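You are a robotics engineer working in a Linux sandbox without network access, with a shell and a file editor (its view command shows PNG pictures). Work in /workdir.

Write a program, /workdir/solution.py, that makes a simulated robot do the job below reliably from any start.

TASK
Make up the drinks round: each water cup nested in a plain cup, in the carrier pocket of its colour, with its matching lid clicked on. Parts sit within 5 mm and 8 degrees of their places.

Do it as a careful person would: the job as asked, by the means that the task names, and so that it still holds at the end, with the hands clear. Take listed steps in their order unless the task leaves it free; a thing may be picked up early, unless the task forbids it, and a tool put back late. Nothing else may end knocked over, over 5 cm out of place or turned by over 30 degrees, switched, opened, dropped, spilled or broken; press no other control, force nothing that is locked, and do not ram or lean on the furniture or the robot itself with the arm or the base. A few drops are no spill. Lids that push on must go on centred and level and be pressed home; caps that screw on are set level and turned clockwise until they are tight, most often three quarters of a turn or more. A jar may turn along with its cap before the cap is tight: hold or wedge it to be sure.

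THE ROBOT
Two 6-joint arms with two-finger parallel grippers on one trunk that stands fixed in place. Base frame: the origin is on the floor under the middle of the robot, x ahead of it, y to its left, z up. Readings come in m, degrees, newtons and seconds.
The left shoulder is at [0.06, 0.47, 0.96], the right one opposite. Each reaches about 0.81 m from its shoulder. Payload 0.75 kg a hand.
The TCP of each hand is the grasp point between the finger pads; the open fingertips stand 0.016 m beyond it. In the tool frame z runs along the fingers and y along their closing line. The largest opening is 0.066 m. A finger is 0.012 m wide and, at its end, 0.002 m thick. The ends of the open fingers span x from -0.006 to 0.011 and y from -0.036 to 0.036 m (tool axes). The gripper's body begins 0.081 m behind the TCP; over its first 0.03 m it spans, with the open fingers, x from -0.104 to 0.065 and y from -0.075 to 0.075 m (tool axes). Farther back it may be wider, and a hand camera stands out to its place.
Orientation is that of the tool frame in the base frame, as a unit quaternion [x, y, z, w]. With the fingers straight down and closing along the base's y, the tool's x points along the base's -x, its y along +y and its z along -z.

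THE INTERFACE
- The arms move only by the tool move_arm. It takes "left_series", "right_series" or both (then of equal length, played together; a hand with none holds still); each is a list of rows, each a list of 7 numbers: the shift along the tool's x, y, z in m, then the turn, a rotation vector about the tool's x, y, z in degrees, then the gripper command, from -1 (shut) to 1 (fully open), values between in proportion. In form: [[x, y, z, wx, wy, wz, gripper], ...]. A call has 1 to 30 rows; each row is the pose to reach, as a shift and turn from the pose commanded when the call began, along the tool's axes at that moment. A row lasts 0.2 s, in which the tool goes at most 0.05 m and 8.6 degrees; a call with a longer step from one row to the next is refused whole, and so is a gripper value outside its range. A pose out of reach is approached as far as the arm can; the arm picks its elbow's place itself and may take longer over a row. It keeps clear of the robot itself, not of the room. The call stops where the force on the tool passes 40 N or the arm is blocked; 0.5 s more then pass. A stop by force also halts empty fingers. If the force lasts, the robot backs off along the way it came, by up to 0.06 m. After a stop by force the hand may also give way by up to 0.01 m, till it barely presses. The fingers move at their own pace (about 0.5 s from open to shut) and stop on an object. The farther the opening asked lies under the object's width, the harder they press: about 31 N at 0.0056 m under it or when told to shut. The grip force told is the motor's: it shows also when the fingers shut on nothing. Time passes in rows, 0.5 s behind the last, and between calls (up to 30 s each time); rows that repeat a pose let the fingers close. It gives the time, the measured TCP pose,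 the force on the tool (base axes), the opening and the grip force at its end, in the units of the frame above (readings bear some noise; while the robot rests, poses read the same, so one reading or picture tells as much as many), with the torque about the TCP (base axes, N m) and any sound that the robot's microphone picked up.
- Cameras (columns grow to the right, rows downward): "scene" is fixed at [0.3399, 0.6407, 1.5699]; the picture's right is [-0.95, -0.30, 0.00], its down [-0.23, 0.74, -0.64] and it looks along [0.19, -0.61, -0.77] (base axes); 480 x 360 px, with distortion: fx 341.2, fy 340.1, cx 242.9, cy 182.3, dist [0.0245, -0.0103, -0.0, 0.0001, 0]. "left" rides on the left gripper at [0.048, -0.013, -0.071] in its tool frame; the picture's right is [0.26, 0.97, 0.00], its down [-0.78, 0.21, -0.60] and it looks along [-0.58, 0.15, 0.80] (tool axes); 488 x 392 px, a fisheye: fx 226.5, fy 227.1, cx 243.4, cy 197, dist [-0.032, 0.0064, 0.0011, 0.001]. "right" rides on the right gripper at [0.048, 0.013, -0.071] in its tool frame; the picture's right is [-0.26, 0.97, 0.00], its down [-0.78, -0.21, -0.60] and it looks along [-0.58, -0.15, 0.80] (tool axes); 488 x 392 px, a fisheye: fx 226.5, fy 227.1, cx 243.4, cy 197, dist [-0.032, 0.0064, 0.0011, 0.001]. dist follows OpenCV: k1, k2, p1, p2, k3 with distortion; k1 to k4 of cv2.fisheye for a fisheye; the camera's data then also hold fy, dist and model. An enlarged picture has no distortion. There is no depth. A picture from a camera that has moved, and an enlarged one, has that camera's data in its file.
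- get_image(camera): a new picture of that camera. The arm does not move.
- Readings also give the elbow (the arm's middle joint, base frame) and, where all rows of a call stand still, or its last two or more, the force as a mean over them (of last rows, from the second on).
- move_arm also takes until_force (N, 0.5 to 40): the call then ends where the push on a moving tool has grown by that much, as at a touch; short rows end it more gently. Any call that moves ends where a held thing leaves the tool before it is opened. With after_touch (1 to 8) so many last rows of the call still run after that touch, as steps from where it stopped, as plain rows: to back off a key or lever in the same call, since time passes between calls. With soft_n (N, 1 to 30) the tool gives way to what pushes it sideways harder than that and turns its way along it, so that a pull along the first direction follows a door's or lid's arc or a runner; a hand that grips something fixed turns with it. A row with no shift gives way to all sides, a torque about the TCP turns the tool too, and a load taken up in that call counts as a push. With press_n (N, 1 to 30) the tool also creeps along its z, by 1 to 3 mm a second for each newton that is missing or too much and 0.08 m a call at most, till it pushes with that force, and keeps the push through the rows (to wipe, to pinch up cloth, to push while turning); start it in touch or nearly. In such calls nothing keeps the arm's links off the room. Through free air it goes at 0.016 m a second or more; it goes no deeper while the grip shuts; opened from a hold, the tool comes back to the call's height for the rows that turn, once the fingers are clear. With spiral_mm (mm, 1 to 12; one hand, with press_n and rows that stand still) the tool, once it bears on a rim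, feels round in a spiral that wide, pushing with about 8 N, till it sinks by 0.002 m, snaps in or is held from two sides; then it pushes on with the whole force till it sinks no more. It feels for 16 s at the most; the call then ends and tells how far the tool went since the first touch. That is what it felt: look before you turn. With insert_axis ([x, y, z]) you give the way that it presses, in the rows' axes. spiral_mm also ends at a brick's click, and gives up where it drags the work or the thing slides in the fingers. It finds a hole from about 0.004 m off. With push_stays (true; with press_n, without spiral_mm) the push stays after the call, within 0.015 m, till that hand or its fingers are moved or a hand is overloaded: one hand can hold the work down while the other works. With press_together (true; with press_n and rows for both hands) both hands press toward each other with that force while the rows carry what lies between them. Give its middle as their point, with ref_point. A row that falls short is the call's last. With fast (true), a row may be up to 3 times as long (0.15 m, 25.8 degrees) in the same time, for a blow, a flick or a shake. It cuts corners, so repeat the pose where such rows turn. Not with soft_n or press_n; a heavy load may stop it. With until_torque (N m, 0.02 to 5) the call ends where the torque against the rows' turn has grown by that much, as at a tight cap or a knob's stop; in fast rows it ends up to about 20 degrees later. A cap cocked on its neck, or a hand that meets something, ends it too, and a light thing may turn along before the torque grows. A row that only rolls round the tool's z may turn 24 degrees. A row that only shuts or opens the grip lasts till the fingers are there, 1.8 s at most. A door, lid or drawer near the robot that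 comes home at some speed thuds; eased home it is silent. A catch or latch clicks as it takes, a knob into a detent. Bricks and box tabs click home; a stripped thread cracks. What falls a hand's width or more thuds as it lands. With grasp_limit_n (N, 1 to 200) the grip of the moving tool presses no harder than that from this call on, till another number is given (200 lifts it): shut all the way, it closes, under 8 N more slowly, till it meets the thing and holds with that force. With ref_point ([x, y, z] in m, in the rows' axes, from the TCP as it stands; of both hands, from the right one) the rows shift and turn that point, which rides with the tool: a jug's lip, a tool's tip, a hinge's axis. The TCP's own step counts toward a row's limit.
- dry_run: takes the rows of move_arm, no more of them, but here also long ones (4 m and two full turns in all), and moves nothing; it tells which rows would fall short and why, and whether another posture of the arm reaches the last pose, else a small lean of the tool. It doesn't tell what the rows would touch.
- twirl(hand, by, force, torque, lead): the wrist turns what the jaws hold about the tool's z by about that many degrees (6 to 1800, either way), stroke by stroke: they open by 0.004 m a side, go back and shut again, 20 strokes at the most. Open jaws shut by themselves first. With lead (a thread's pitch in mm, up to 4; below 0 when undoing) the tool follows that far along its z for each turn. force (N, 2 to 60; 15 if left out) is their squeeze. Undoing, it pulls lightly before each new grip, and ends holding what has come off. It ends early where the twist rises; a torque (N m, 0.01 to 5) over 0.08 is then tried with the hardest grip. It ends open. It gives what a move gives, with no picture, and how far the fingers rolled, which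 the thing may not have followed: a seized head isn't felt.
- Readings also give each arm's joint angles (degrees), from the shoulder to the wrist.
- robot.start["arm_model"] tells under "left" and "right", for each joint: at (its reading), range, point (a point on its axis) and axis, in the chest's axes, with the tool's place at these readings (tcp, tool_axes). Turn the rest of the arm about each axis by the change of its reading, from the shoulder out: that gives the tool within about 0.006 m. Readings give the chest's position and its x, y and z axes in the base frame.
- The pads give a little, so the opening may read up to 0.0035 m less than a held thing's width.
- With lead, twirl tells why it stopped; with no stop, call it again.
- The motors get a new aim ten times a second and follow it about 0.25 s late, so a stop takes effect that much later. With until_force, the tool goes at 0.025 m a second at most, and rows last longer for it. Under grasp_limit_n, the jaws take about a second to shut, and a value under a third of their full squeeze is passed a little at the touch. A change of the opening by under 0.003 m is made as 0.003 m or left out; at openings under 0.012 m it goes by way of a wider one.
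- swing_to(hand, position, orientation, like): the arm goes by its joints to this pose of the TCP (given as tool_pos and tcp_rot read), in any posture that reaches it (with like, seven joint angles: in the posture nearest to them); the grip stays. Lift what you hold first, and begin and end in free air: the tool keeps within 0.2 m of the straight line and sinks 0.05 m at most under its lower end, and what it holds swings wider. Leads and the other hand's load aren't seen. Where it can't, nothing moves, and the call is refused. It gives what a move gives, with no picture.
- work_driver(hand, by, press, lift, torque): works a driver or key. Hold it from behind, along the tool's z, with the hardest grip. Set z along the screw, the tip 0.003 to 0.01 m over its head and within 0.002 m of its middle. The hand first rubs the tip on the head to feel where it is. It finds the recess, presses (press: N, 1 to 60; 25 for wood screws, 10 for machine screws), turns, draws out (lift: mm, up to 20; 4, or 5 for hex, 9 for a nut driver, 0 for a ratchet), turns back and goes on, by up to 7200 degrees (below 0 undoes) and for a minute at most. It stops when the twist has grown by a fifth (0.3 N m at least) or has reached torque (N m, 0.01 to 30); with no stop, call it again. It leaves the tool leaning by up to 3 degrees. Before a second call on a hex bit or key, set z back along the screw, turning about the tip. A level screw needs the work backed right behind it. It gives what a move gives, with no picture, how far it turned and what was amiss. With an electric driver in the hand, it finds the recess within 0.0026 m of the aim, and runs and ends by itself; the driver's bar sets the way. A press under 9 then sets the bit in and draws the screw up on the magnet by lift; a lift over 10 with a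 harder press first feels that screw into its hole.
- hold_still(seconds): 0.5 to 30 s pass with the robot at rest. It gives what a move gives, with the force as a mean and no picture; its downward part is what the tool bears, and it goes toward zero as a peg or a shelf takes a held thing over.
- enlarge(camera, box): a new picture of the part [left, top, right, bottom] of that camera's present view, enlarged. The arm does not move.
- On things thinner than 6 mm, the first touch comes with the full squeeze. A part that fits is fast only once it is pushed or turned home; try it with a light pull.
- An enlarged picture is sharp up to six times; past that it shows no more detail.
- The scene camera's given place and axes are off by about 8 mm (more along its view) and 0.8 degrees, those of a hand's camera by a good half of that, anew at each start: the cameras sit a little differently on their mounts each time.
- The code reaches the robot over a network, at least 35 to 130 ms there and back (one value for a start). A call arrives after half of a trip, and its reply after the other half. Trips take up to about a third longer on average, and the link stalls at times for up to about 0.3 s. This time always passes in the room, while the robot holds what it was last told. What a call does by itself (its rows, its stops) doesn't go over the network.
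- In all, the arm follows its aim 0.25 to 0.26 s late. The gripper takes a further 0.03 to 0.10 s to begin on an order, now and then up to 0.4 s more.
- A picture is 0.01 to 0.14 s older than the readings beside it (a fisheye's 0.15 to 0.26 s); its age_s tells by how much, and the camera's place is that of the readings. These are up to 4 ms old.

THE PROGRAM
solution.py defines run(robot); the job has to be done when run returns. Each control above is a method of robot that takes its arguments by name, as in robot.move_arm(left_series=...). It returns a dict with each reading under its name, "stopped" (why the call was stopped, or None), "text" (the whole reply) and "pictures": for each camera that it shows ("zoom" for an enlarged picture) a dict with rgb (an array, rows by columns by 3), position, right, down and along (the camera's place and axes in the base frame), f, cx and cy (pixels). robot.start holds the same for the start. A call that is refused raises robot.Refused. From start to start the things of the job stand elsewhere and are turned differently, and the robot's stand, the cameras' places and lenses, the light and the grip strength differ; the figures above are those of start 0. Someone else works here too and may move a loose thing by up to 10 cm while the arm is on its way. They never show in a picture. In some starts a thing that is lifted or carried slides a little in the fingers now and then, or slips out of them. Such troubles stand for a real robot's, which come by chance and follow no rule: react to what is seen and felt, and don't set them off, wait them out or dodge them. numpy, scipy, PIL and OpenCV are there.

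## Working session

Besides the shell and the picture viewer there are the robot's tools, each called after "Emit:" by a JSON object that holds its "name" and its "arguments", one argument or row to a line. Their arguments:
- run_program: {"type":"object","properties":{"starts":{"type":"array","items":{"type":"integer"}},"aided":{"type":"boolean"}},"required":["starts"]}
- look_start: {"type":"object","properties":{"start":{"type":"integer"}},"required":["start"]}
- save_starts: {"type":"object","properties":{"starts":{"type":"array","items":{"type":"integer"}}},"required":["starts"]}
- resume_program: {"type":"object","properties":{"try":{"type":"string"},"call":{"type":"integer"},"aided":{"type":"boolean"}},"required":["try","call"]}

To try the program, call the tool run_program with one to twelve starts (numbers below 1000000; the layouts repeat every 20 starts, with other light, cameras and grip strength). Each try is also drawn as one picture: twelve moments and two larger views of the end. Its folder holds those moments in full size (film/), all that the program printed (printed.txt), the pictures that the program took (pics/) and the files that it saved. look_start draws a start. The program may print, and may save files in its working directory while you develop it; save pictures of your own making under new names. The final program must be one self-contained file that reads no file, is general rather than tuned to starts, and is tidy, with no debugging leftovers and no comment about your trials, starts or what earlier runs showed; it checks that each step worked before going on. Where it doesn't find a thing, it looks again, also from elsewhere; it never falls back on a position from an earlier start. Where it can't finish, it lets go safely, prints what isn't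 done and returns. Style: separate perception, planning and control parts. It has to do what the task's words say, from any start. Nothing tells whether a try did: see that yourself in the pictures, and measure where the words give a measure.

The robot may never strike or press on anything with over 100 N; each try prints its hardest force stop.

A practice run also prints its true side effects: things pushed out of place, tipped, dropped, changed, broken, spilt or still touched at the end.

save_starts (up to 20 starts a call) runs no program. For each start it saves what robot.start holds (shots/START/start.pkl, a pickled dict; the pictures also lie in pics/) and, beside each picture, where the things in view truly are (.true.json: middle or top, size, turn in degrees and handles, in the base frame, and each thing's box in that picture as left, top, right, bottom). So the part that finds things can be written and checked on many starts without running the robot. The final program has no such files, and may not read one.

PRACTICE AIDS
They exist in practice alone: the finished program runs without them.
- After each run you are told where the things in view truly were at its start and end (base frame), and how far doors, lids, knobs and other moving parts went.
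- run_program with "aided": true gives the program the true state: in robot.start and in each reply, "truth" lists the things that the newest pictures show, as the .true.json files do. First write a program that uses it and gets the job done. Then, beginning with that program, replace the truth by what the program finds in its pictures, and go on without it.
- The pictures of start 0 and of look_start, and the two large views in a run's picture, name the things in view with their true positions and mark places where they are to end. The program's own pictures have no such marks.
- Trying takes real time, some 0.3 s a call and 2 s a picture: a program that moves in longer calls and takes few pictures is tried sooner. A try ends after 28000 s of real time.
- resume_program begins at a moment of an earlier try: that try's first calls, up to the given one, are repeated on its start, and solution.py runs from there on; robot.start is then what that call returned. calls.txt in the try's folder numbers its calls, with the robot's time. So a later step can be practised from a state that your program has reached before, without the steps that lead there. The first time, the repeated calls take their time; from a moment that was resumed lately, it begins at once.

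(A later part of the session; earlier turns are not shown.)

```bash
cd /workdir; cat src/00_geometry.py src/20_scene.py
```

```text
"""Make up the drinks round: plain cups into the carrier, water cups into them, lids on top.

The arms' readings are too coarse for this, so every grasp and placement is steered by the hand
cameras.  Lengths are in metres and angles in radians, in the robot's base frame.
"""
import math
from dataclasses import dataclass

import cv2
import numpy as np
from scipy.spatial import ConvexHull
from scipy.spatial.transform import Rotation

# ======================================================================================
# Geometry: poses, the parts' and the hand's dimensions, the arm's kinematics
# ======================================================================================

DEG = math.pi / 180
UP = np.array([0.0, 0.0, 1.0])
HANDS = ("left", "right")
COLOURS = ("red", "green", "blue", "yellow")

TRAY_Z = 0.755
CUP_HEIGHT, CUP_FOOT, CUP_MOUTH = 0.062, 0.0223, 0.030  # radii of the wall, low and high
RIM_RADIUS, RIM_BEAD = 0.0296, 0.0009
LID_HEIGHT, LID_RADIUS, BOSS_RADIUS, SIP_RADIUS = 0.017, 0.0326, 0.0243, 0.0175
SKIRT_HEIGHT, FLANGE_HEIGHT, FLANGE_RADIUS = 0.0031, 0.006, 0.0307
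CARRIER_HEIGHT, CARRIER_HALF = 0.032, 0.094
POCKET_OFFSET, POCKET_RADIUS, DOT_OFFSET, DOT_RADIUS = 0.046, 0.029, 0.080, 0.009
CORNERS = np.array([[1.0, 1, 0], [-1, 1, 0], [-1, -1, 0], [1, -1, 0]])
# Height of each layer's foot over what it sits in: plain cup, water cup, lid.
LAYERS, SEAT_HEIGHTS = (0, 1, 2), (0.004, 0.013, 0.058)

OPENING, PAD_GIVE = 0.066, 0.002  # a held part is that much wider than the opening reads
# Corners of a finger in the tool frame, with y counted outward from its tip.
TIP_FRONT, TIP_BACK = np.array([0.0111, 0.0, 0.0150]), np.array([0.0001, -0.0002, 0.0147])
FINGER_HEEL, FINGER_KNEE = np.array([-0.0229, 0.0061, -0.05]), np.array([0.0195, 0.0184, -0.03])
FINGER_ROOT = np.array([[0.022, 0.018, -0.03], [0.028, 0.03, -0.037], [0.028, 0.044, -0.05],
                        [0.02, 0.044, -0.075], [-0.03, 0.006, -0.075], [-0.03, 0.04, -0.075]])


def unit(v):
    return v / np.maximum(np.linalg.norm(v, axis=-1, keepdims=True), 1e-12)


def wrap(angle):
    return (angle + math.pi) % (2 * math.pi) - math.pi


def bearing(v):
    return math.atan2(v[1], v[0])


def turn(vector):
    """The rotation matrix of a rotation vector."""
    return cv2.Rodrigues(np.array(vector, float))[0]


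def turned(x, y, angle):
    return x * np.cos(angle) - y * np.sin(angle), x * np.sin(angle) + y * np.cos(angle)


def ring(count):
    angles = np.arange(count) * 2 * math.pi / count
    return np.stack([np.cos(angles), np.sin(angles), 0 * angles], 1)


def tool_axes(azimuth, tilt):
    """Fingers leaning from straight down toward `azimuth`, and closing along a level line."""
    return turn(UP * azimuth) @ turn([0, -tilt, 0]) @ np.diag([-1.0, 1.0, -1.0])


def on_finger(points, side, opening):
    return (points + [0, opening / 2, 0]) * [1, side, 1]


class Pose:
    """A place `p` and axes `R`.  Twists are a shift, then a turn about `p`, in the outer axes."""

    def __init__(self, p, R=None):
        self.p = np.array(p, float)
        self.R = np.eye(3) if R is None else R

    def __matmul__(self, other):
        if isinstance(other, Pose):
            return Pose(self @ other.p, self.R @ other.R)
        return np.asarray(other) @ self.R.T + self.p

    def inverse(self):
        return Pose(-self.p @ self.R, self.R.T)

    def shifted(self, shift):
        return Pose(self.p + shift, self.R)

    def moved(self, twist):
        return Pose(self.p + twist[:3], turn(twist[3:]) @ self.R)

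    def twist_to(self, other):
        return np.r_[other.p - self.p, Rotation.from_matrix(other.R @ self.R.T).as_rotvec()]

    def spun(self, angle):
        """The pose turned about its own z axis."""
        return Pose(self.p, self.R @ turn(UP * angle))

    @property
    def yaw(self):
        return bearing(self.R[:, 0])

    @property
    def lean(self):
        """The angle of the z axis from upright."""
        return math.acos(min(1.0, self.R[2, 2]))


def standing(place, yaw=0.0):
    """An upright pose on the tray."""
    return Pose([place[0], place[1], TRAY_Z]).spun(yaw)


class Chain:
    """Kinematics of one arm: waist, shoulder, elbow, forearm roll, wrist bend, tool roll."""

    def __init__(self, start, hand):
        model = start["arm_model"][hand]
        chest = Pose(start["chest position"], np.array(start["chest axes"]).T)
        self.used = [j for j, (low, high) in enumerate(model["range"]) if high > low]
        self.rest = np.radians(model["at"])[self.used]
        self.limits = np.radians(model["range"])[self.used]
        self.points = chest @ np.array(model["point"])[self.used]
        self.axes = unit(np.array(model["axis"])[self.used] @ chest.R.T)
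        axes = Rotation.from_matrix(chest.R @ np.array(model["tool_axes"]).T).as_matrix()
        self.tool = Pose(chest @ model["tcp"], axes)
        self.shoulder, elbow, wrist = self.points[[1, 2, 4]]
        self.upper_arm = np.linalg.norm(elbow - self.shoulder)
        self.forearm = np.linalg.norm(wrist - elbow)
        self.hand_length = np.linalg.norm(self.tool.p - wrist)
        across = self.axes[1] * np.sign(np.cross(UP, wrist - self.shoulder) @ self.axes[1])
        senses = [UP, across, across, wrist - elbow, across, self.tool.R[:, 2]]
        self.signs = np.sign((self.axes * senses).sum(1))
        self.zeros = self.rest - self.signs * self.bends(self.tool.p, self.tool.R)

    def forward(self, q):
        """The tool's pose, its Jacobian and the places of the joints."""
        link, axes, points = Pose([0, 0, 0]), [], []
        for axis, point, angle in zip(self.axes, self.points, q - self.rest):
            axes.append(link.R @ axis)
            points.append(link @ point)
            R = turn(axis * angle)
            link = link @ Pose(point - R @ point, R)
        tool, axes, points = link @ self.tool, np.array(axes), np.array(points)
        return tool, np.vstack([np.cross(axes, tool.p - points).T, axes.T]), points

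    def bends(self, places, axes):
        """For many tool poses at once, each joint's angle from the arm standing straight up,
        with the elbow on top; NaN where a pose is out of reach."""
        x, y, z = np.moveaxis(places - self.hand_length * axes[..., 2] - self.shoulder, -1, 0)
        upper, fore, waist = self.upper_arm, self.forearm, np.arctan2(y, x)
        cosine = (x * x + y * y + z * z - upper ** 2 - fore ** 2) / (2 * upper * fore)
        elbow = np.arccos(np.where(np.abs(cosine) < 1, cosine, np.nan))
        shoulder = (np.arctan2(np.hypot(x, y), z)
                    - np.arctan2(fore * np.sin(elbow), upper + fore * np.cos(elbow)))
        x, y, z = np.moveaxis(axes, (-2, -1), (0, 1))
        x, y = turned(x, y, -waist)
        z, x = turned(z, x, -shoulder - elbow)
        roll = wrap(2 * np.arctan2(y[2], x[2])) / 2
        x, y = turned(x, y, -roll)
        return np.stack([waist, shoulder, elbow, roll,
                         np.arctan2(x[2], z[2]), np.arctan2(y[0], y[1])], -1)

    def joints_for(self, bends):
        return self.zeros + self.signs * bends

    def joints_at(self, pose, near):
        """The joint angles for `pose` that lie closest to `near`."""
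        weight = np.r_[[1 / 0.0001] * 3, [1 / (0.06 * DEG)] * 3]
        q, pull = near.copy(), np.eye(6) / (0.5 * DEG)
        for _ in range(4):
            tool, jacobian, _ = self.forward(q)
            rows = np.vstack([jacobian * weight[:, None], pull])
            q += np.linalg.lstsq(rows, np.r_[tool.twist_to(pose) * weight, pull @ (near - q)],
                                 rcond=None)[0]
        return q


class Thing:
    """A cup, a lid or the carrier.  Its frame stands at the middle of its foot; a lid's x axis
    points at its sip hole.  A plain cup is "white"; the carrier has a colour for each pocket."""

    def __init__(self, kind, colour, pose):
        self.kind, self.colour, self.pose = kind, colour, pose
        self.pinch, self.squeeze = np.zeros(3), 0.0  # along which line, and by what share, it gives
        self.slot = None  # where its six numbers lie in the scene's state
        self.match = None  # the share of its outline that the newest picture confirmed
        self.clicked = False  # whether a lid was heard to go home

    def __str__(self):
        if self.kind == "cup":
            return "plain cup" if self.colour == "white" else f"{self.colour} water cup"
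        return "carrier" if self.kind == "carrier" else f"{self.colour} lid"

    @property
    def height(self):
        return {"cup": CUP_HEIGHT, "lid": LID_HEIGHT, "carrier": CARRIER_HEIGHT}[self.kind]

    @property
    def width(self):
        """The size of a part where the fingers take it."""
        return 2 * (RIM_RADIUS + RIM_BEAD if self.kind == "cup" else BOSS_RADIUS)

    @property
    def shape(self):
        return np.eye(3) - self.squeeze * np.outer(self.pinch, self.pinch)

    def local(self, points):
        return (self.pose.inverse() @ points) @ np.linalg.inv(self.shape)

    @property
    def top(self):
        return self.pose @ (UP * self.height)


def part_of_stack(colour, layer, pose=None):
    """The part that belongs in that layer of the pocket with that colour."""
    return Thing("lid" if layer == 2 else "cup", colour if layer else "white", pose)


class Sighting(Edges):
    """The pixels at which some points of a thing were found, as a measurement."""

    def __init__(self, picture, points, pixels):
        self.points = np.repeat(points, 2, axis=0)
        self.offsets = (pixels - picture.pixels(points)).ravel()
        self.weights = np.full(len(self.points), 30.0)
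        self.slopes = picture.slopes(self.points, np.tile(np.eye(2), (len(points), 1)))


class Body:
    """Where one hand and its camera truly are, given the joint readings and their learnt errors."""

    # Standard deviations: joint offsets, shoulder place, tool offset, and play that comes and goes.
    PLAY = np.r_[[0.001] * 3, [0.2 * DEG] * 3]
    SPREAD = np.r_[np.array([0.7, 0.7, 0.7, 2.0, 1.5, 3.0]) * DEG, [0.002] * 3,
                   [0.0015] * 3, [0.3 * DEG] * 3, PLAY]

    def __init__(self, chain, slot):
        self.chain, self.slot = chain, slot
        self.errors = np.zeros(len(self.SPREAD))
        self.mount = None  # the camera in the tool frame
        self.aligned = False  # whether its camera has been lined up with the carrier
        self.last_view = None

    def tool(self, q):
        """The true pose of the tool, and how it depends on the errors."""
        pose, jacobian, _ = self.chain.forward(q + self.errors[:6])
        by_errors = np.hstack([jacobian, np.eye(6)[:, :3], np.kron(np.eye(2), pose.R), np.eye(6)])
        return pose.moved(by_errors[:, 6:] @ self.errors[6:]), by_errors


@dataclass
class View:
    """A picture with the state of the hand that took it."""

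    picture: Picture
    body: Body
    q: np.ndarray
    held: list

    @property
    def tool(self):
        return self.body.tool(self.q)[0]

    def aim(self):
        """Put the camera, and what the hand holds, where the hand is now believed to be."""
        camera = self.tool @ self.body.mount
        for thing in self.held:
            thing.pose = camera @ self.picture.pose.inverse() @ thing.pose
        self.picture.pose = camera

    def sees_well(self, thing):
        """Whether the thing is near enough, and seen steeply enough, to be judged."""
        sight = self.picture.pose.p - thing.top
        distance = np.linalg.norm(sight)
        return distance < 0.15 or (distance < 0.41 and sight[2] > 0.5 * distance)


class Scene:
    """The map: the things' poses and both arms' errors, kept by one Kalman filter."""

    RANGE = 0.42  # farther things are too small in a picture to be trusted
    ON_TRAY = np.r_[0.01, 0.01, 0.0002, 0.1 * DEG, 0.1 * DEG, 4 * DEG]
    SOUGHT = ON_TRAY * [1, 1, 5, 5, 5, 1]
    IN_CARRIER = np.r_[0.002, 0.002, 0.003, 2 * DEG, 2 * DEG, 2 * DEG]
    WANDER = np.r_[0.0002, 0.0002, 0.00005, 0.03 * DEG, 0.03 * DEG, 0.1 * DEG]

    def __init__(self, chains):
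        size = len(Body.SPREAD)
        self.bodies = {hand: Body(chains[hand], slice(i * size, (i + 1) * size))
                       for i, hand in enumerate(HANDS)}
        self.covariance = np.diag(np.tile(Body.SPREAD, 2) ** 2)
        self.things = []
        self.carrier = None
        self.carrier_lost = False
        self.stacks = [[] for _ in CORNERS]  # what sits in each pocket, from the bottom up
        self.footing = []  # places where things have stood, which are therefore on the tray
        self.vacated = []  # places from which things have gone unexpectedly

    # ---- book-keeping

    @property
    def stacked(self):
        return [thing for stack in self.stacks for thing in stack]

    @property
    def loose(self):
        return [t for t in self.things if t is not self.carrier and t not in self.stacked]

    @property
    def located(self):
        return self.loose if self.carrier_lost else self.things

    def missing(self, held=()):
        """The names of the parts whose place is not known."""
        wanted = [str(part_of_stack(colour, layer)) for colour in COLOURS for layer in LAYERS]
        for name in map(str, [*self.things, *held]):
            if name in wanted:
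                wanted.remove(name)
        if not self.carrier or self.carrier_lost or set(self.carrier.colour) != set(COLOURS):
            wanted.append("carrier")
        return wanted

    def add(self, thing, spread):
        size = len(self.covariance)
        self.covariance = np.pad(self.covariance, (0, 6))
        thing.slot = slice(size, size + 6)
        self.things.append(thing)
        self.loosen(thing, spread)

    def remove(self, thing):
        keep = np.delete(np.arange(len(self.covariance)), thing.slot)
        self.covariance = self.covariance[np.ix_(keep, keep)]
        for later in self.things[self.things.index(thing) + 1:]:
            later.slot = slice(later.slot.start - 6, later.slot.stop - 6)
        self.things.remove(thing)
        for stack in self.stacks:
            if thing in stack:
                stack.remove(thing)

    def loosen(self, thing, spread):
        self.covariance[thing.slot, thing.slot] += np.diag(np.asarray(spread) ** 2)

    def group(self, thing):
        """The thing, and all that slides along with it."""
        return [thing] if thing in self.loose else [self.carrier] + self.stacked

    def allow_slide(self, thing, shift):
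        """Allow for the thing having slid over the tray by about `shift`."""
        motions, group = np.zeros((len(self.covariance), 3)), self.group(thing)
        for member in group:
            motions[member.slot, :2] = np.eye(6)[:, :2] * shift
            swing = np.r_[np.cross(UP, member.pose.p - group[0].pose.p), UP]
            motions[member.slot, 2] = swing * shift / 0.1
        self.covariance += motions @ motions.T

    def slide(self, thing, pose):
        """Carry the thing's group over to where the thing has been seen."""
        change = standing(pose.p, pose.yaw) @ standing(thing.pose.p, thing.pose.yaw).inverse()
        for member in self.group(thing):
            member.pose = change @ member.pose
        self.allow_slide(thing, 0.005)

    def seat(self, pocket, layer):
        """The pose in which that layer of a pocket's stack belongs."""
        if layer == 0:
            return self.carrier.pose @ Pose(POCKET_OFFSET * CORNERS[pocket] + SEAT_HEIGHTS[0] * UP)
        # The leaflet shows the sip holes toward the green and yellow side.
        front = sum(CORNERS[self.carrier.colour.index(colour)] for colour in ("green", "yellow"))
        seat = self.stacks[pocket][layer - 1].pose @ Pose(SEAT_HEIGHTS[layer] * UP)
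        return seat.spun(bearing(self.carrier.pose.R @ front @ seat.R))

    def next_part(self, pocket):
        """The part that a pocket needs next, as it would sit there."""
        layer = len(self.stacks[pocket])
        return part_of_stack(self.carrier.colour[pocket], layer, self.seat(pocket, layer))

    def sits_in(self, thing, pocket, layer):
        """Whether the thing is down in that layer of the pocket, and upright."""
        x, y, z = (self.seat(pocket, 0).inverse() @ thing.pose.p)
        return (math.hypot(x, y) < 0.007 and abs(z - sum(SEAT_HEIGHTS[1:layer + 1])) < 0.005
                and thing.pose.lean < 8 * DEG)

    # ---- the filter

    def begin(self, view):
        """Let the map and the hand's play loosen for what has passed since the last picture."""
        body, place = view.body, view.tool.p
        kept = 0.0
        if body.last_view is not None:
            kept = 0.9 * math.exp(-np.linalg.norm(place - body.last_view) / 0.15)
        play, body.last_view = slice(body.slot.stop - 6, body.slot.stop), place
        body.errors[-6:] *= kept
        self.covariance[play] *= kept
        self.covariance[:, play] *= kept
        self.covariance[play, play] += np.diag((1 - kept ** 2) * Body.PLAY ** 2)
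        for thing in self.things:
            self.loosen(thing, self.WANDER)

    def _apply(self, view, step):
        for body in self.bodies.values():
            body.errors = body.errors + step[body.slot]
        for thing in self.things:
            thing.pose = thing.pose.moved(step[thing.slot])
        view.aim()

    def _update(self, view, measure, reaches):
        """Fit everything at once to what `measure(reach)` finds for each thing in the picture."""
        prior, so_far = np.linalg.inv(self.covariance), np.zeros(len(self.covariance))
        for reach in reaches:
            tool, by_errors = view.body.tool(view.q)
            blocks, offsets, weights = [np.zeros((0, len(prior)))], [[]], [[]]
            for thing, edges in measure(reach):
                block = np.zeros((len(edges.points), len(prior)))
                block[:, thing.slot] = edges.jacobian(thing.pose.p)
                block[:, view.body.slot] = -edges.jacobian(tool.p) @ by_errors
                blocks.append(block)
                offsets.append(edges.offsets)
                weights.append(edges.weights)
            step, information = robust_step(np.vstack(blocks), np.concatenate(offsets),
                                            np.concatenate(weights), prior, so_far, reach)
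            self._apply(view, step)
            so_far += step
        return so_far, information

    def align(self, view):
        """Line a hand's camera up for the first time, by the carrier."""
        seen = find_carrier(view.picture, [])
        if seen is None:
            return
        if self.carrier is None:
            self.carrier = Thing("carrier", seen.colour, standing(seen.pose.p, seen.pose.yaw))
            self.add(self.carrier, self.ON_TRAY * [3, 3, 1, 1, 1, 2])
        corners = CARRIER_HALF * CORNERS + CARRIER_HEIGHT * UP
        pixels = view.picture.pixels(self._carrier_pose(seen) @ corners)
        self._update(view, lambda _: [
            (self.carrier, Sighting(view.picture, self.carrier.pose @ corners, pixels))], (60, 20, 4))
        view.body.aligned = True

    def _carrier_pose(self, seen):
        """The pose of a sighting of the carrier, turned so that its colours agree with the map."""
        def agreement(quarters):
            colours = seen.colour[quarters:] + seen.colour[:quarters]
            same = sum(1 if a == b else -1 for a, b in zip(colours, self.carrier.colour) if a and b)
            return same + math.cos(seen.pose.yaw + quarters * math.pi / 2 - self.carrier.pose.yaw) / 4

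        return seen.pose.spun(max(range(4), key=agreement) * math.pi / 2)

    def track(self, view):
        """Refine the map by the picture.  Returns the things that it does not bear out."""
        picture, doubted = view.picture, []
        near = [t for t in self.located if np.linalg.norm(t.top - picture.pose.p) < self.RANGE]

        def measure(reach):
            for thing in near:
                outline = visible_outline(picture, thing, self.located + view.held)
                if thing not in doubted and len(outline.rows):
                    yield thing, Edges(picture, outline, reach)

        for thing in self.things:
            thing.match = None
        while True:
            so_far, information = self._update(view, measure, (9, 7, 5, 4, 3, 3))
            failed = []
            for thing, edges in list(measure(3)):
                thing.match = edges.match(20)
                if edges.match(5) is not None and edges.match(5) < DOUBTFUL:
                    failed.append(thing)
            if not failed:
                self.covariance = np.linalg.inv(information)
                return doubted
            self._apply(view, -so_far)
            doubted += failed

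    def follow_up(self, view, doubted):
        """Look near its old place for each thing in doubt, and give up those that have gone."""
        shifted = False
        covered = [thing for stack in self.stacks for thing in stack[:-1]]
        for thing in sorted(doubted, key=lambda thing: thing is not self.carrier):
            stacked = thing in self.stacked
            if (thing in covered or thing.match is None or not view.sees_well(thing)
                    or (stacked and self.carrier in doubted)):
                continue
            before, gone = thing.pose, thing.match < REFUTED
            others = [t for t in self.located if stacked or t not in self.group(thing)] + view.held
            found = seek_thing(view.picture, thing, 2 * self.IN_CARRIER if stacked else self.SOUGHT,
                               others)
            shifted |= found
            if found and stacked:
                self.loosen(thing, self.IN_CARRIER)
            elif found:
                seen, thing.pose = thing.pose, before
                self.slide(thing, seen)
            elif gone and not thing.clicked:
                self.forget(thing)
        return shifted

    def forget(self, thing):
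        """Note that the thing is no longer where the map has it."""
        self.vacated.append(thing.pose.p)
        if thing is self.carrier:
            self.carrier_lost = True
        elif thing in self.things:
            self.remove(thing)

    def discover(self, view):
        """Search the picture for parts that the map lacks.  Returns whether it found any."""
        picture, missing, count = view.picture, self.missing(view.held), len(self.located)
        if self.carrier_lost:
            seen = find_carrier(picture, self.located + view.held)
            if seen is None:
                return False
            self.slide(self.carrier, self._carrier_pose(seen))
            self.carrier_lost = False
        candidates = []
        if any(name.endswith("cup") for name in missing):
            candidates += cup_candidates(picture, self.things + view.held)
        if any(name.endswith("lid") for name in missing):
            colours = [colour for colour in COLOURS if f"{colour} lid" in missing]
            candidates += lid_candidates(picture, self.things + view.held, colours)
        for thing in candidates:
            if (view.sees_well(thing) and self._is_free(thing)
                    and fit_thing(picture, thing, self.SOUGHT, self.things + view.held) > CERTAIN):
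                thing.pose = standing(thing.pose.p)
                self.add(thing, self.ON_TRAY)
                self.footing.append(thing.pose.p[:2])
        if "carrier" not in missing:
            self._search_pockets(view)
        return len(self.located) > count

    def _search_pockets(self, view):
        """A part that is missing may have come to rest in or on its own pocket."""
        for pocket, stack in enumerate(self.stacks):
            if len(stack) == len(LAYERS):
                continue
            thing = self.next_part(pocket)
            seat = thing.pose.p
            if (str(thing) in self.missing(view.held) and view.sees_well(thing)
                    and seek_thing(view.picture, thing, 2 * self.IN_CARRIER, self.things + view.held)
                    and thing.match > CERTAIN and thing.pose.p[2] > seat[2] - 0.004):
                self.add(thing, self.IN_CARRIER)
                if thing.kind == "cup":
                    stack.append(thing)

    def _is_free(self, thing):
        """Whether the map has room for a new thing of this kind at this place."""
        if np.abs(self.carrier.pose.inverse() @ thing.pose.p)[:2].max() < CARRIER_HALF + 0.015:
            return False
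        return not any(np.linalg.norm((thing.pose.p - other.pose.p)[:2]) < 0.05
                       or (thing.kind == "lid" and str(other) == str(thing)) for other in self.loose)

    def observe(self, view):
        """Bring the map up to date with one picture."""
        if not view.body.aligned:
            self.align(view)
        if not view.body.aligned:
            return
        shifted = self.follow_up(view, self.track(view))
        if (self.missing(view.held) and self.discover(view)) or shifted:
            self.track(view)
        for thing in self.located:
            if thing.match is not None and thing.match > CONFIRMED:
                read = read_sip_hole if thing.kind == "lid" else read_colour
                read(view.picture, thing, self.located + view.held)
        for pocket, stack in enumerate(self.stacks):
            if stack and not (stack[-1].clicked or self.sits_in(stack[-1], pocket, len(stack) - 1)):
                stack.pop()
```

```bash
cd /workdir; cat src/10_perception.py
```

```text
# ======================================================================================
# Perception: pictures, outlines of the parts, fitting, finding, and the map of the scene
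# ======================================================================================

CHANNELS = ("white", "light", "dark") + COLOURS
HUES = {"red": 0, "yellow": 44, "green": 135, "blue": 218}
# Shares of an outline's points that lie on edges in the picture.
CERTAIN, CONFIRMED, DOUBTFUL, REFUTED = 0.72, 0.55, 0.4, 0.3


class Picture:
    """One picture of a hand camera, with the camera's pose as it is believed to be."""

    def __init__(self, data):
        self.focal = np.array([data["f"], data["fy"]])
        self.centre = np.array([data["cx"], data["cy"]])
        self.distortion = data["dist"]
        axes = np.array([data["right"], data["down"], data["along"]]).T
        self.pose = Pose(data["position"], Rotation.from_matrix(axes).as_matrix())
        rgb = cv2.GaussianBlur(np.asarray(data["rgb"], np.float32), (0, 0), 0.7)
        self.rgb = rgb * (150 / max(np.percentile(rgb.mean(2), 85), 20)).astype(np.float32)
        r, g, b = cv2.split(self.rgb)
        # Each channel falls from the inside of its kind of outline to the outside.
        self.channels = [self.rgb.min(2), self.rgb.mean(2), -self.rgb.max(2),
                         r - 1.4 * g, 1.5 * (g - r), b - r, (r + g) / 2 - 1.5 * b]
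        rows, columns = np.indices(r.shape)
        self.clear = np.hypot(columns - self.centre[0], rows - self.centre[1]) < 1.03 * data["f"]
        self.clear[:4] = self.clear[-4:] = self.clear[:, :4] = self.clear[:, -4:] = False

    def pixels(self, points):
        local = (points - self.pose.p) @ self.pose.R
        radius = np.hypot(local[..., 0], local[..., 1]) + 1e-12
        angle = np.minimum(np.arctan2(radius, local[..., 2]), 1.6)
        bent = angle * np.polyval([*self.distortion[::-1], 1], angle ** 2)
        return local[..., :2] * (bent / radius)[..., None] * self.focal + self.centre

    def slopes(self, points, normals):
        """How fast the points' pixels move along `normals` as the points move along x, y, z."""
        here = self.pixels(points)
        return np.stack([((self.pixels(points + step) - here) * normals).sum(1)
                         for step in np.eye(3) * 1e-5], 1) / 1e-5

    @staticmethod
    def sample(image, pixels):
        grid = np.atleast_3d(pixels[None] if pixels.ndim == 2 else pixels).astype(np.float32)
        values = cv2.remap(image, grid, None, cv2.INTER_LINEAR, borderMode=cv2.BORDER_REPLICATE)
        return values[0] if pixels.ndim == 2 else values

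    def is_clear(self, pixels):
        index = np.rint(np.clip(pixels, 0, np.array(self.clear.shape[::-1]) - 1)).astype(int)
        return self.clear[index[..., 1], index[..., 0]]

    def mask_fingers(self, tool, opening):
        covered = np.zeros(self.clear.shape, np.uint8)
        blade = np.array([TIP_FRONT, TIP_BACK, FINGER_HEEL, FINGER_KNEE])
        for side in (-1, 1):
            for corners in (blade, np.vstack([blade[2:], FINGER_ROOT])):
                hull = self.pixels(tool @ on_finger(corners, side, opening))
                cv2.fillConvexPoly(covered, cv2.convexHull(np.rint(hull).astype(np.int32)), 1)
        self.clear &= cv2.dilate(covered, np.ones((9, 9), np.uint8)) == 0

    def colour_at(self, points):
        """The colour that shows at most of the points; None if there is no clear answer."""
        labels = colour_labels(self.sample(self.rgb, self.pixels(points))[None])
        shares = {colour: mask.mean() for colour, mask in labels.items()}
        best = max(COLOURS, key=shares.get)
        if shares[best] > 0.4:
            return best
        return "white" if shares["white"] > 0.85 and shares[best] < 0.05 else None


def colour_labels(rgb):
    """For each colour of the parts, and for the tray, where a float image shows it."""
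    hue, saturation, value = cv2.split(cv2.cvtColor(rgb, cv2.COLOR_RGB2HSV))

    def near(middle, spread):
        return (np.abs((hue - middle + 180) % 360 - 180) < spread) & (value > 14)

    return {"red": near(HUES["red"] - 4, 14) & (saturation > 0.5),
            "yellow": near(HUES["yellow"], 14) & (saturation > 0.62),
            "green": near(HUES["green"], 40) & (saturation > 0.3),
            "blue": near(HUES["blue"], 25) & (saturation > 0.42),
            "white": (saturation < 0.33) & (value > 30),
            "tray": near(18, 16) & (saturation > 0.2) & (saturation < 0.62)}


class Outline:
    """Points on visible edges, each with the edge's direction, its outward side and channel."""

    def __init__(self):
        self.rows = np.zeros((0, 13))

    def add(self, points, along, outward, channel, spacing, keep=True, spread=0.0, any_change=0.0):
        """`spread`: by how many pixels blur pushes this kind of edge outward.  `any_change`: how
        much a change of colour in any sense counts, for edges that depend on light and backdrop."""
        rows = np.empty((len(points), 13))
        rows[:, :3], rows[:, 3:6], rows[:, 6:9] = points, along, outward
        rows[:, 9:] = CHANNELS.index(channel), spacing, spread, any_change
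        self.rows = np.vstack([self.rows, rows[np.broadcast_to(keep, len(rows))]])

    def add_disc(self, centre, radius, channel, count, side=1):
        radial = ring(count)
        self.add(centre + radius * radial, np.cross(UP, radial), side * radial, channel,
                 2 * math.pi * radius / count)

    def add_ridge(self, eye, radius, height, below, above, channel, keep=True, any_change=0.0):
        """Where a circle between two faces, with these (outward, upward) normals, is a horizon."""
        radial = ring(56)
        points, along = radius * radial + height * UP, np.cross(UP, radial)
        sight = unit(eye - points)
        first, second = (radial * face[0] + UP * face[1] for face in (below, above))
        outward = np.cross(along, sight)
        outward *= np.sign((outward * (first + second)).sum(1))[:, None]
        horizon = (first * sight).sum(1) * (second * sight).sum(1) < 0
        keep = keep(points) if callable(keep) else keep
        self.add(points, along, outward, channel, 2 * math.pi * radius / 56, horizon & keep,
                 any_change=any_change)

    def place(self, pose):
        self.rows[:, :9] = (self.rows[:, :9].reshape(-1, 3) @ pose.R.T).reshape(-1, 9)
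        self.rows[:, :3] += pose.p
        return self


def behind_cone(points, eye, low, high):
    """Which points an upright cone, from (radius, height) `low` to `high`, hides from `eye`."""
    sight = eye - points
    rise = np.where(np.abs(sight[:, 2]) < 1e-9, 1e-9, sight[:, 2])
    ends = np.sort([(low[1] - points[:, 2]) / rise, (high[1] - points[:, 2]) / rise], axis=0)
    enter, leave = np.maximum(ends[0], 0), np.minimum(ends[1], 1)
    flare = (high[0] - low[0]) / (high[1] - low[1])
    radius, growth = low[0] + flare * (points[:, 2] - low[1]), flare * sight[:, 2]
    a = (sight[:, :2] ** 2).sum(1) - growth ** 2
    b = (points[:, :2] * sight[:, :2]).sum(1) - radius * growth
    c = (points[:, :2] ** 2).sum(1) - radius ** 2
    t = np.array([enter, leave, np.clip(-b / np.maximum(a, 1e-12), enter, leave)])
    return (enter < leave) & ((a * t * t + 2 * b * t + c).min(0) < 0)


def behind(thing, points, eye):
    """Which points the thing, taken a little larger than it is, hides from `eye`."""
    points, eye = thing.local(points), thing.local(eye)
    if thing.kind == "cup":
        return behind_cone(points, eye, (CUP_FOOT + 0.001, -0.001), (CUP_MOUTH + 0.001, 0.063))
    if thing.kind == "lid":
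        return (behind_cone(points, eye, (LID_RADIUS + 0.001, -0.001), (LID_RADIUS, 0.007))
                | behind_cone(points, eye, (BOSS_RADIUS + 0.001, 0), (BOSS_RADIUS + 0.001, 0.018)))
    half = np.array([CARRIER_HALF + 0.002, CARRIER_HALF + 0.002, CARRIER_HEIGHT + 0.001])
    sight = np.where(np.abs(eye - points) < 1e-9, 1e-9, eye - points)
    enter, leave = np.sort([(-half - points) / sight, (half - points) / sight], axis=0)
    return np.maximum(enter.max(1), 0) < np.minimum(leave.min(1), 1)


def cup_outline(colour, eye):
    outline, radial = Outline(), ring(64)
    along, bead = np.cross(UP, radial), RIM_RADIUS * radial + (CUP_HEIGHT - RIM_BEAD) * UP
    outward = unit(np.cross(along, eye - bead))
    outward *= np.sign((outward * radial).sum(1))[:, None]
    outline.add(bead + RIM_BEAD * outward, along, outward, "white", 0.003, spread=0.4,
                any_change=0.3 if colour else 0.0)
    if colour is None:
        return outline

    def beside_rim(points):
        return ~behind_cone(points, eye, (0.0315, 0.059), (0.0315, CUP_HEIGHT))

    flare, shaded = (CUP_MOUTH - CUP_FOOT) / CUP_HEIGHT, 0.7 if colour == "white" else 0.0
    outline.add_ridge(eye, CUP_FOOT, 0, (0, -1), (1, -flare), colour, beside_rim, shaded)
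    cosine = (CUP_FOOT + flare * eye[2]) / max(np.hypot(*eye[:2]), 1e-6)
    if abs(cosine) < 0.95:
        for side in (-1, 1):
            out = turn(UP * (bearing(eye) + side * math.acos(cosine)))[:, 0]
            points = CUP_FOOT * out + np.outer(np.linspace(0.002, 0.058, 17), flare * out + UP)
            outline.add(points, flare * out + UP, out, colour, 0.0035, beside_rim(points),
                        any_change=shaded)
    return outline


def lid_outline(colour, eye):
    def beside_boss(points):
        return ~behind_cone(points, eye, (BOSS_RADIUS + 0.001, 0.007), (BOSS_RADIUS + 0.001, 0.018))

    def beside_flange(points):
        return ~behind_cone(3 * points - 2 * eye, eye, (0.0335, 0), (0.0315, FLANGE_HEIGHT))

    outline, shoulder = Outline(), (0.83, 0.55)
    outline.add_ridge(eye, LID_RADIUS, 0, (0, -1), (1, 0), colour, beside_boss)
    outline.add_ridge(eye, LID_RADIUS, SKIRT_HEIGHT, (1, 0), shoulder, colour, beside_boss)
    outline.add_ridge(eye, FLANGE_RADIUS, FLANGE_HEIGHT, shoulder, (0, 1), colour, beside_boss)
    outline.add_ridge(eye, BOSS_RADIUS, LID_HEIGHT, (1, 0), (0, 1), colour, beside_flange)
    radial = ring(48)
    points = BOSS_RADIUS * radial + LID_HEIGHT * UP
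    facing = (unit(eye - points) * radial).sum(1) > 0.15
    outline.add(points, np.cross(UP, radial), radial, "light", 0.003, facing)
    return outline


def carrier_outline(colours, eye):
    outline, top = Outline(), CARRIER_HEIGHT * UP
    if eye[2] < CARRIER_HEIGHT + 0.02:
        return outline
    for corner, colour, out in zip(CORNERS, colours, ring(4)):
        outline.add_disc(POCKET_OFFSET * corner + top, POCKET_RADIUS, "light", 36, side=-1)
        if colour:
            outline.add_disc(DOT_OFFSET * corner + top, DOT_RADIUS, colour, 18)
        along = np.cross(UP, out)
        points = CARRIER_HALF * (out + np.outer(np.linspace(-0.95, 0.95, 30), along)) + top
        outline.add(points, along, out, "light", 0.006)
    return outline


def finger_outline(opening):
    outline = Outline()
    for side in (-1, 1):
        front, back, heel, knee = on_finger(
            np.array([TIP_FRONT, TIP_BACK, FINGER_HEEL, FINGER_KNEE]), side, opening)
        slant = on_finger(np.array([0.0103, -0.0006, 0.0155]), side, opening)
        for start, end, inner, shares in ((front, back, heel, np.linspace(0.2, 0.8, 6)),
                                          (back, heel, knee, np.linspace(0.05, 0.95, 24)),
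                                          (slant, knee, heel, np.linspace(0.05, 0.9, 18))):
            points = start + np.outer(shares, end - start)
            outline.add(points, unit(end - start), unit(points - inner), "dark", 0.003)
    return outline


def visible_outline(picture, thing, others):
    eye = thing.local(picture.pose.p)
    draw = {"cup": cup_outline, "lid": lid_outline, "carrier": carrier_outline}[thing.kind]
    outline = draw(thing.colour, eye)
    outline.place(Pose(thing.pose.p, thing.pose.R @ thing.shape))
    outline.rows = outline.rows[picture.is_clear(picture.pixels(outline.rows[:, :3]))]
    for other in others:
        if other is not thing and len(outline.rows):
            outline.rows = outline.rows[~behind(other, outline.rows[:, :3], picture.pose.p)]
    return outline


class Edges:
    """For each point of an outline, the best edge in the picture within `reach` pixels."""

    def __init__(self, picture, outline, reach):
        rows = outline.rows
        self.points = rows[:, :3]
        pixels = picture.pixels(self.points)
        along = (picture.pixels(self.points + 1e-5 * rows[:, 3:6]) - pixels) / 1e-5
        outward = picture.pixels(self.points + 1e-5 * rows[:, 6:9]) - pixels
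        normals = unit(along[:, ::-1] * [1, -1])
        normals *= np.sign((normals * outward).sum(1))[:, None]
        steps = np.arange(-reach - 1, reach + 1.1, 0.5)
        lines = pixels[:, None] + normals[:, None] * steps[:, None]
        profiles = np.zeros(lines.shape[:2])
        for channel in np.unique(rows[:, 9]):
            chosen = rows[:, 9] == channel
            profiles[chosen] = picture.sample(picture.channels[int(channel)], lines[chosen])
        fall = (profiles[:, :-4] - profiles[:, 4:]) / 2
        chosen = rows[:, 12] > 0
        if chosen.any():
            colours = picture.sample(picture.rgb, lines[chosen])
            change = np.abs(colours[:, :-4] - colours[:, 4:]).max(2) / 2
            fall[chosen] = np.maximum(fall[chosen], rows[chosen, 12:] * change)
        before, here, after, steps = fall[:, :-2], fall[:, 1:-1], fall[:, 2:], steps[3:-3]
        peaks = (here >= before) & (here > after) & (here > 2.5)
        merit = peaks * np.sqrt(np.abs(here)) * np.exp(-(steps / reach) ** 2)
        best = np.arange(len(rows)), merit.argmax(1)
        a, b, c = before[best], here[best], after[best]
        self.offsets = steps[best[1]] + 0.25 * (a - c) / np.minimum(a - 2 * b + c, -1e-6)
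        self.found = merit[best] > 0
        self.offsets = np.where(self.found, self.offsets - rows[:, 11], 0)
        # Points that crowd together in the picture count for less.
        self.extents = np.minimum(np.linalg.norm(along, axis=1) * rows[:, 10] / 4, 1)
        self.weights = self.found * np.clip(b / 8, 0, 1) * self.extents
        self.slopes = picture.slopes(self.points, normals)

    def jacobian(self, origin):
        """How the points move along their normals under a twist about `origin`."""
        return np.hstack([self.slopes, np.cross(self.points - origin, self.slopes)])

    def match(self, least=12):
        """The share of the outline that lies on edges; None if too little of it is in view."""
        if self.extents.sum() < least:
            return None
        return float(self.extents @ (self.found & (np.abs(self.offsets) < 1.2)) / self.extents.sum())


def robust_step(jacobian, offsets, weights, prior, so_far, reach):
    """One outlier-tolerant Gauss-Newton step, and the information that the estimate then has."""
    step, scale = np.zeros(len(prior)), max(reach / 4, 0.7)
    for _ in range(5):
        trust = weights / (1 + ((offsets - jacobian @ step) / scale) ** 2) / max(scale, 1) ** 2
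        information = prior + jacobian.T @ (jacobian * trust[:, None])
        step = np.linalg.solve(information, jacobian.T @ (trust * offsets) - prior @ so_far)
    return step, information


def fit_thing(picture, thing, spread, others=(), reaches=(8, 8, 5, 5, 3, 3, 3)):
    """Move one thing onto its edges, within the standard deviations `spread` of its twist.
    For a pinched thing, the squeeze is fitted too."""
    prior, so_far = np.diag(np.r_[spread, 0.02] ** -2.0), np.zeros(7)
    for reach in reaches:
        edges = Edges(picture, visible_outline(picture, thing, others), reach)
        line = thing.pose.R @ thing.pinch
        by_squeeze = (edges.slopes @ line) * ((thing.pose.p - edges.points) @ line)
        step, _ = robust_step(np.c_[edges.jacobian(thing.pose.p), by_squeeze], edges.offsets,
                              edges.weights, prior, so_far, reach)
        thing.pose, thing.squeeze = thing.pose.moved(step[:6]), thing.squeeze + step[6]
        so_far += step
    thing.match = Edges(picture, visible_outline(picture, thing, others), 3).match()
    return thing.match or 0.0


def fit_mount(picture, nominal, opening):
    """The camera's true pose in the tool frame, from the fingers' edges, and how well they fit."""
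    prior, outline, fits = np.diag(np.r_[[0.004] * 3, [0.2 * DEG] * 3] ** -2.0), finger_outline(opening), []
    for start in np.vstack([np.zeros(3), np.eye(3), -np.eye(3)]) * 0.008:
        picture.pose, so_far = nominal.shifted(start), np.r_[start, 0, 0, 0]
        for reach in (30, 30, 20, 20, 12, 12, 8, 5, 3, 3, 3):
            edges = Edges(picture, outline, reach)
            step, _ = robust_step(-edges.jacobian(picture.pose.p), edges.offsets, edges.weights,
                                  prior, so_far, reach)
            picture.pose, so_far = picture.pose.moved(step), so_far + step
        fits.append((picture.pose, Edges(picture, outline, 3).match() or 0.0))
    return max(fits, key=lambda fit: fit[1])


def seek_thing(picture, thing, spread, others, starts=((0, 0, 0),)):
    """Fit a thing that may have shifted, from each of the `starts`, and keep the best fit."""
    believed, fits = (thing.pose, thing.squeeze), []
    for start in starts:
        for reaches in ((8, 8, 5, 5, 3, 3, 3), (24, 24, 16, 16, 10, 8, 5, 3, 3)):
            thing.pose, thing.squeeze = believed[0].shifted(start), believed[1]
            match = fit_thing(picture, thing, spread, others, reaches)
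            if match > CERTAIN:
                return True
            fits.append((match, (thing.pose, thing.squeeze)))
    thing.match, best = max(fits, key=lambda fit: fit[0])
    thing.pose, thing.squeeze = best if thing.match >= CONFIRMED else believed
    return thing.match >= CONFIRMED


def in_sight(picture, points, others):
    seen = picture.is_clear(picture.pixels(points))
    for other in others:
        seen &= ~behind(other, points, picture.pose.p)
    return seen


def read_colour(picture, thing, others):
    """Fill in the colour of a cup's wall, or of the carrier's dots, where the picture shows it."""
    others = [other for other in others if other is not thing]
    if thing.kind == "carrier":
        for i, corner in enumerate(CORNERS):
            points = thing.pose @ (DOT_OFFSET * corner + CARRIER_HEIGHT * UP + 0.004 * ring(8))
            if thing.colour[i] is None and in_sight(picture, points, others).all():
                colour = picture.colour_at(points)
                thing.colour[i] = colour if colour in COLOURS else None
    elif thing.colour is None:
        eye, radial = thing.pose.inverse() @ picture.pose.p, np.tile(ring(36), (6, 1))
        share = np.repeat(np.linspace(0.12, 0.85, 6), 36)[:, None]
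        points = (CUP_FOOT + share * (CUP_MOUTH - CUP_FOOT)) * radial + share * CUP_HEIGHT * UP
        facing = (unit(eye - points) * (radial - 0.125 * UP)).sum(1) > 0.17
        points = thing.pose @ points[facing]
        points = points[in_sight(picture, points, others)]
        if len(points) >= 20:
            thing.colour = picture.colour_at(points)


def read_sip_hole(picture, lid, others):
    """Turn the lid's frame so that its x axis points at the sip hole, if that shows."""
    radial = ring(120)
    rings = [lid.pose @ ((SIP_RADIUS + d) * radial + LID_HEIGHT * UP) for d in (-0.001, 0, 0.001)]
    seen = in_sight(picture, rings[1], [other for other in others if other is not lid])
    sight = (picture.pose.p - lid.top) @ lid.pose.R
    if seen.mean() < 0.5 or sight[2] < 0.2 * np.linalg.norm(sight):
        return
    light = np.mean([picture.sample(picture.rgb, picture.pixels(points)).max(1) for points in rings], axis=0)
    beside = np.minimum(np.roll(light, 8), np.roll(light, -8))
    dip = (1 - light / np.maximum(beside, 1)) * (seen & np.roll(seen, 8) & np.roll(seen, -8))
    hole = dip.argmax()
    if dip[hole] > 0.3:
        around = radial @ radial[hole] > math.cos(24 * DEG)
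        darkness = np.maximum((light[hole] + beside[hole]) / 2 - light, 0)
        lid.pose = lid.pose.spun(bearing(darkness[around] @ radial[around]))


class TopView:
    """The picture redrawn as seen from above on a level plane, for finding parts by template."""

    CELL, MARGIN = 0.0015, 90

    def __init__(self, picture, height, others):
        eye = picture.pose.p
        axis = np.arange(-0.36, 0.36, self.CELL)
        self.points = np.stack(np.broadcast_arrays(eye[0] + axis[:, None], eye[1] + axis, height), 2)
        self.picture, self.pixels = picture, picture.pixels(self.points)
        distance = np.hypot(axis[:, None], axis)
        self.seen = picture.is_clear(self.pixels) & (distance < 2.2 * (eye[2] - height))
        for other in others:
            self.seen[self.seen] = ~behind(other, self.points[self.seen], eye)

    def layer(self, image):
        """The image on the plane, with a border, and NaN where the plane is not in view."""
        values = np.where(self.seen, self.picture.sample(np.float32(image), self.pixels), np.nan)
        return self.bordered(values)

    def bordered(self, values):
        return np.pad(np.float32(values), self.MARGIN, constant_values=np.nan)

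    def at(self, layer, offset):
        i, j = np.rint(offset[:2] / self.CELL).astype(int) + self.MARGIN
        return layer[i:i + len(self.seen), j:j + len(self.seen)]

    @staticmethod
    def average(terms, least=0.55):
        """The mean of the terms that are in view, or NaN where too few of them are."""
        total, count, number = 0, 0, 0
        for term in terms:
            total, count, number = total + np.nan_to_num(term), count + ~np.isnan(term), number + 1
        return np.where(count >= least * number, total / np.maximum(count, 1), np.nan)

    def peaks(self, score, least, most):
        score = np.nan_to_num(score)
        for _ in range(most):
            index = np.unravel_index(score.argmax(), score.shape)
            if score[index] < least:
                return
            yield index
            score[np.linalg.norm(self.points - self.points[index], axis=2) < 0.03] = 0


def cup_candidates(picture, others):
    view = TopView(picture, TRAY_Z + CUP_HEIGHT - RIM_BEAD, others)
    white = view.layer(picture.channels[0])
    bead = view.layer(cv2.dilate(picture.channels[0], np.ones((2, 2), np.uint8)))
    score = view.average(
        np.clip(view.at(bead, RIM_RADIUS * out) - np.maximum(
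            view.at(white, 0.0345 * out), view.at(white, 0.0245 * out) - 8), 0, 25) / 25
        for out in ring(28))
    for index in view.peaks(score, 0.5, 10):
        yield Thing("cup", None, standing(view.points[index]))


def lid_candidates(picture, others, colours):
    view, labels = TopView(picture, TRAY_Z + 0.009, others), colour_labels(picture.rgb)
    tray = view.layer(labels["tray"])
    on_tray = view.average((view.at(tray, 0.048 * out) for out in ring(16)), 0.25) > 0.3
    for colour in colours:
        paint = view.layer(labels[colour])
        inside = view.average(view.at(paint, r * out) for r in (0.012, 0.027) for out in ring(12))
        outside = view.average((view.at(paint, 0.038 * out) for out in ring(16)), 0.4)
        for index in view.peaks(cv2.blur(np.nan_to_num((inside - outside) * on_tray), (3, 3)), 0.6, 2):
            yield Thing("lid", colour, standing(view.points[index]))


def carrier_candidates(picture, others):
    view, labels = TopView(picture, TRAY_Z + CARRIER_HEIGHT, others), colour_labels(picture.rgb)
    light = view.layer(picture.channels[1])
    paint = view.layer(np.any([labels[colour] for colour in COLOURS], axis=0))

    def step(inside, outside):
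        return np.clip(view.at(light, inside) - view.at(light, outside), 0, 15) / 15

    dot = view.average(np.maximum(view.at(paint, 0.004 * out) - view.at(paint, 0.014 * out), 0)
                       for out in ring(8))
    dot = view.bordered(cv2.dilate(np.float32(np.nan_to_num(dot)), np.ones((5, 5), np.uint8)))
    pocket = view.average(step(0.033 * out, 0.025 * out) for out in ring(16))
    pocket = view.bordered(np.nan_to_num(pocket))
    yaws, scores = np.arange(0, 90, 3) * DEG, []
    for yaw in yaws:
        corners, sides = CORNERS @ turn(UP * yaw).T, ring(4) @ turn(UP * yaw).T
        score = sum(view.at(dot, DOT_OFFSET * c) + view.at(pocket, POCKET_OFFSET * c) for c in corners)
        border = view.average((step(0.089 * out + d * np.cross(UP, out), 0.099 * out + d * np.cross(UP, out))
                               for out in sides for d in (-0.06, 0, 0.06)), 0.3)
        scores.append(score + 2 * border)
    scores = np.nan_to_num(scores)
    for index in view.peaks(scores.max(0), 3.0, 3):
        yaw = yaws[scores[:, index[0], index[1]].argmax()]
        yield Thing("carrier", [None] * 4, standing(view.points[index], yaw))


def find_carrier(picture, others):
    """The carrier where it shows in the picture, or None."""
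    spread = np.r_[[0.01] * 3, 3 * DEG, 3 * DEG, 5 * DEG]
    for carrier in carrier_candidates(picture, others):
        match = fit_thing(picture, carrier, spread, others, (9, 9, 9, 7, 5, 5, 3, 3))
        read_colour(picture, carrier, others)
        if match > CONFIRMED and sum(colour is not None for colour in carrier.colour) >= 2:
            return carrier
    return None
```

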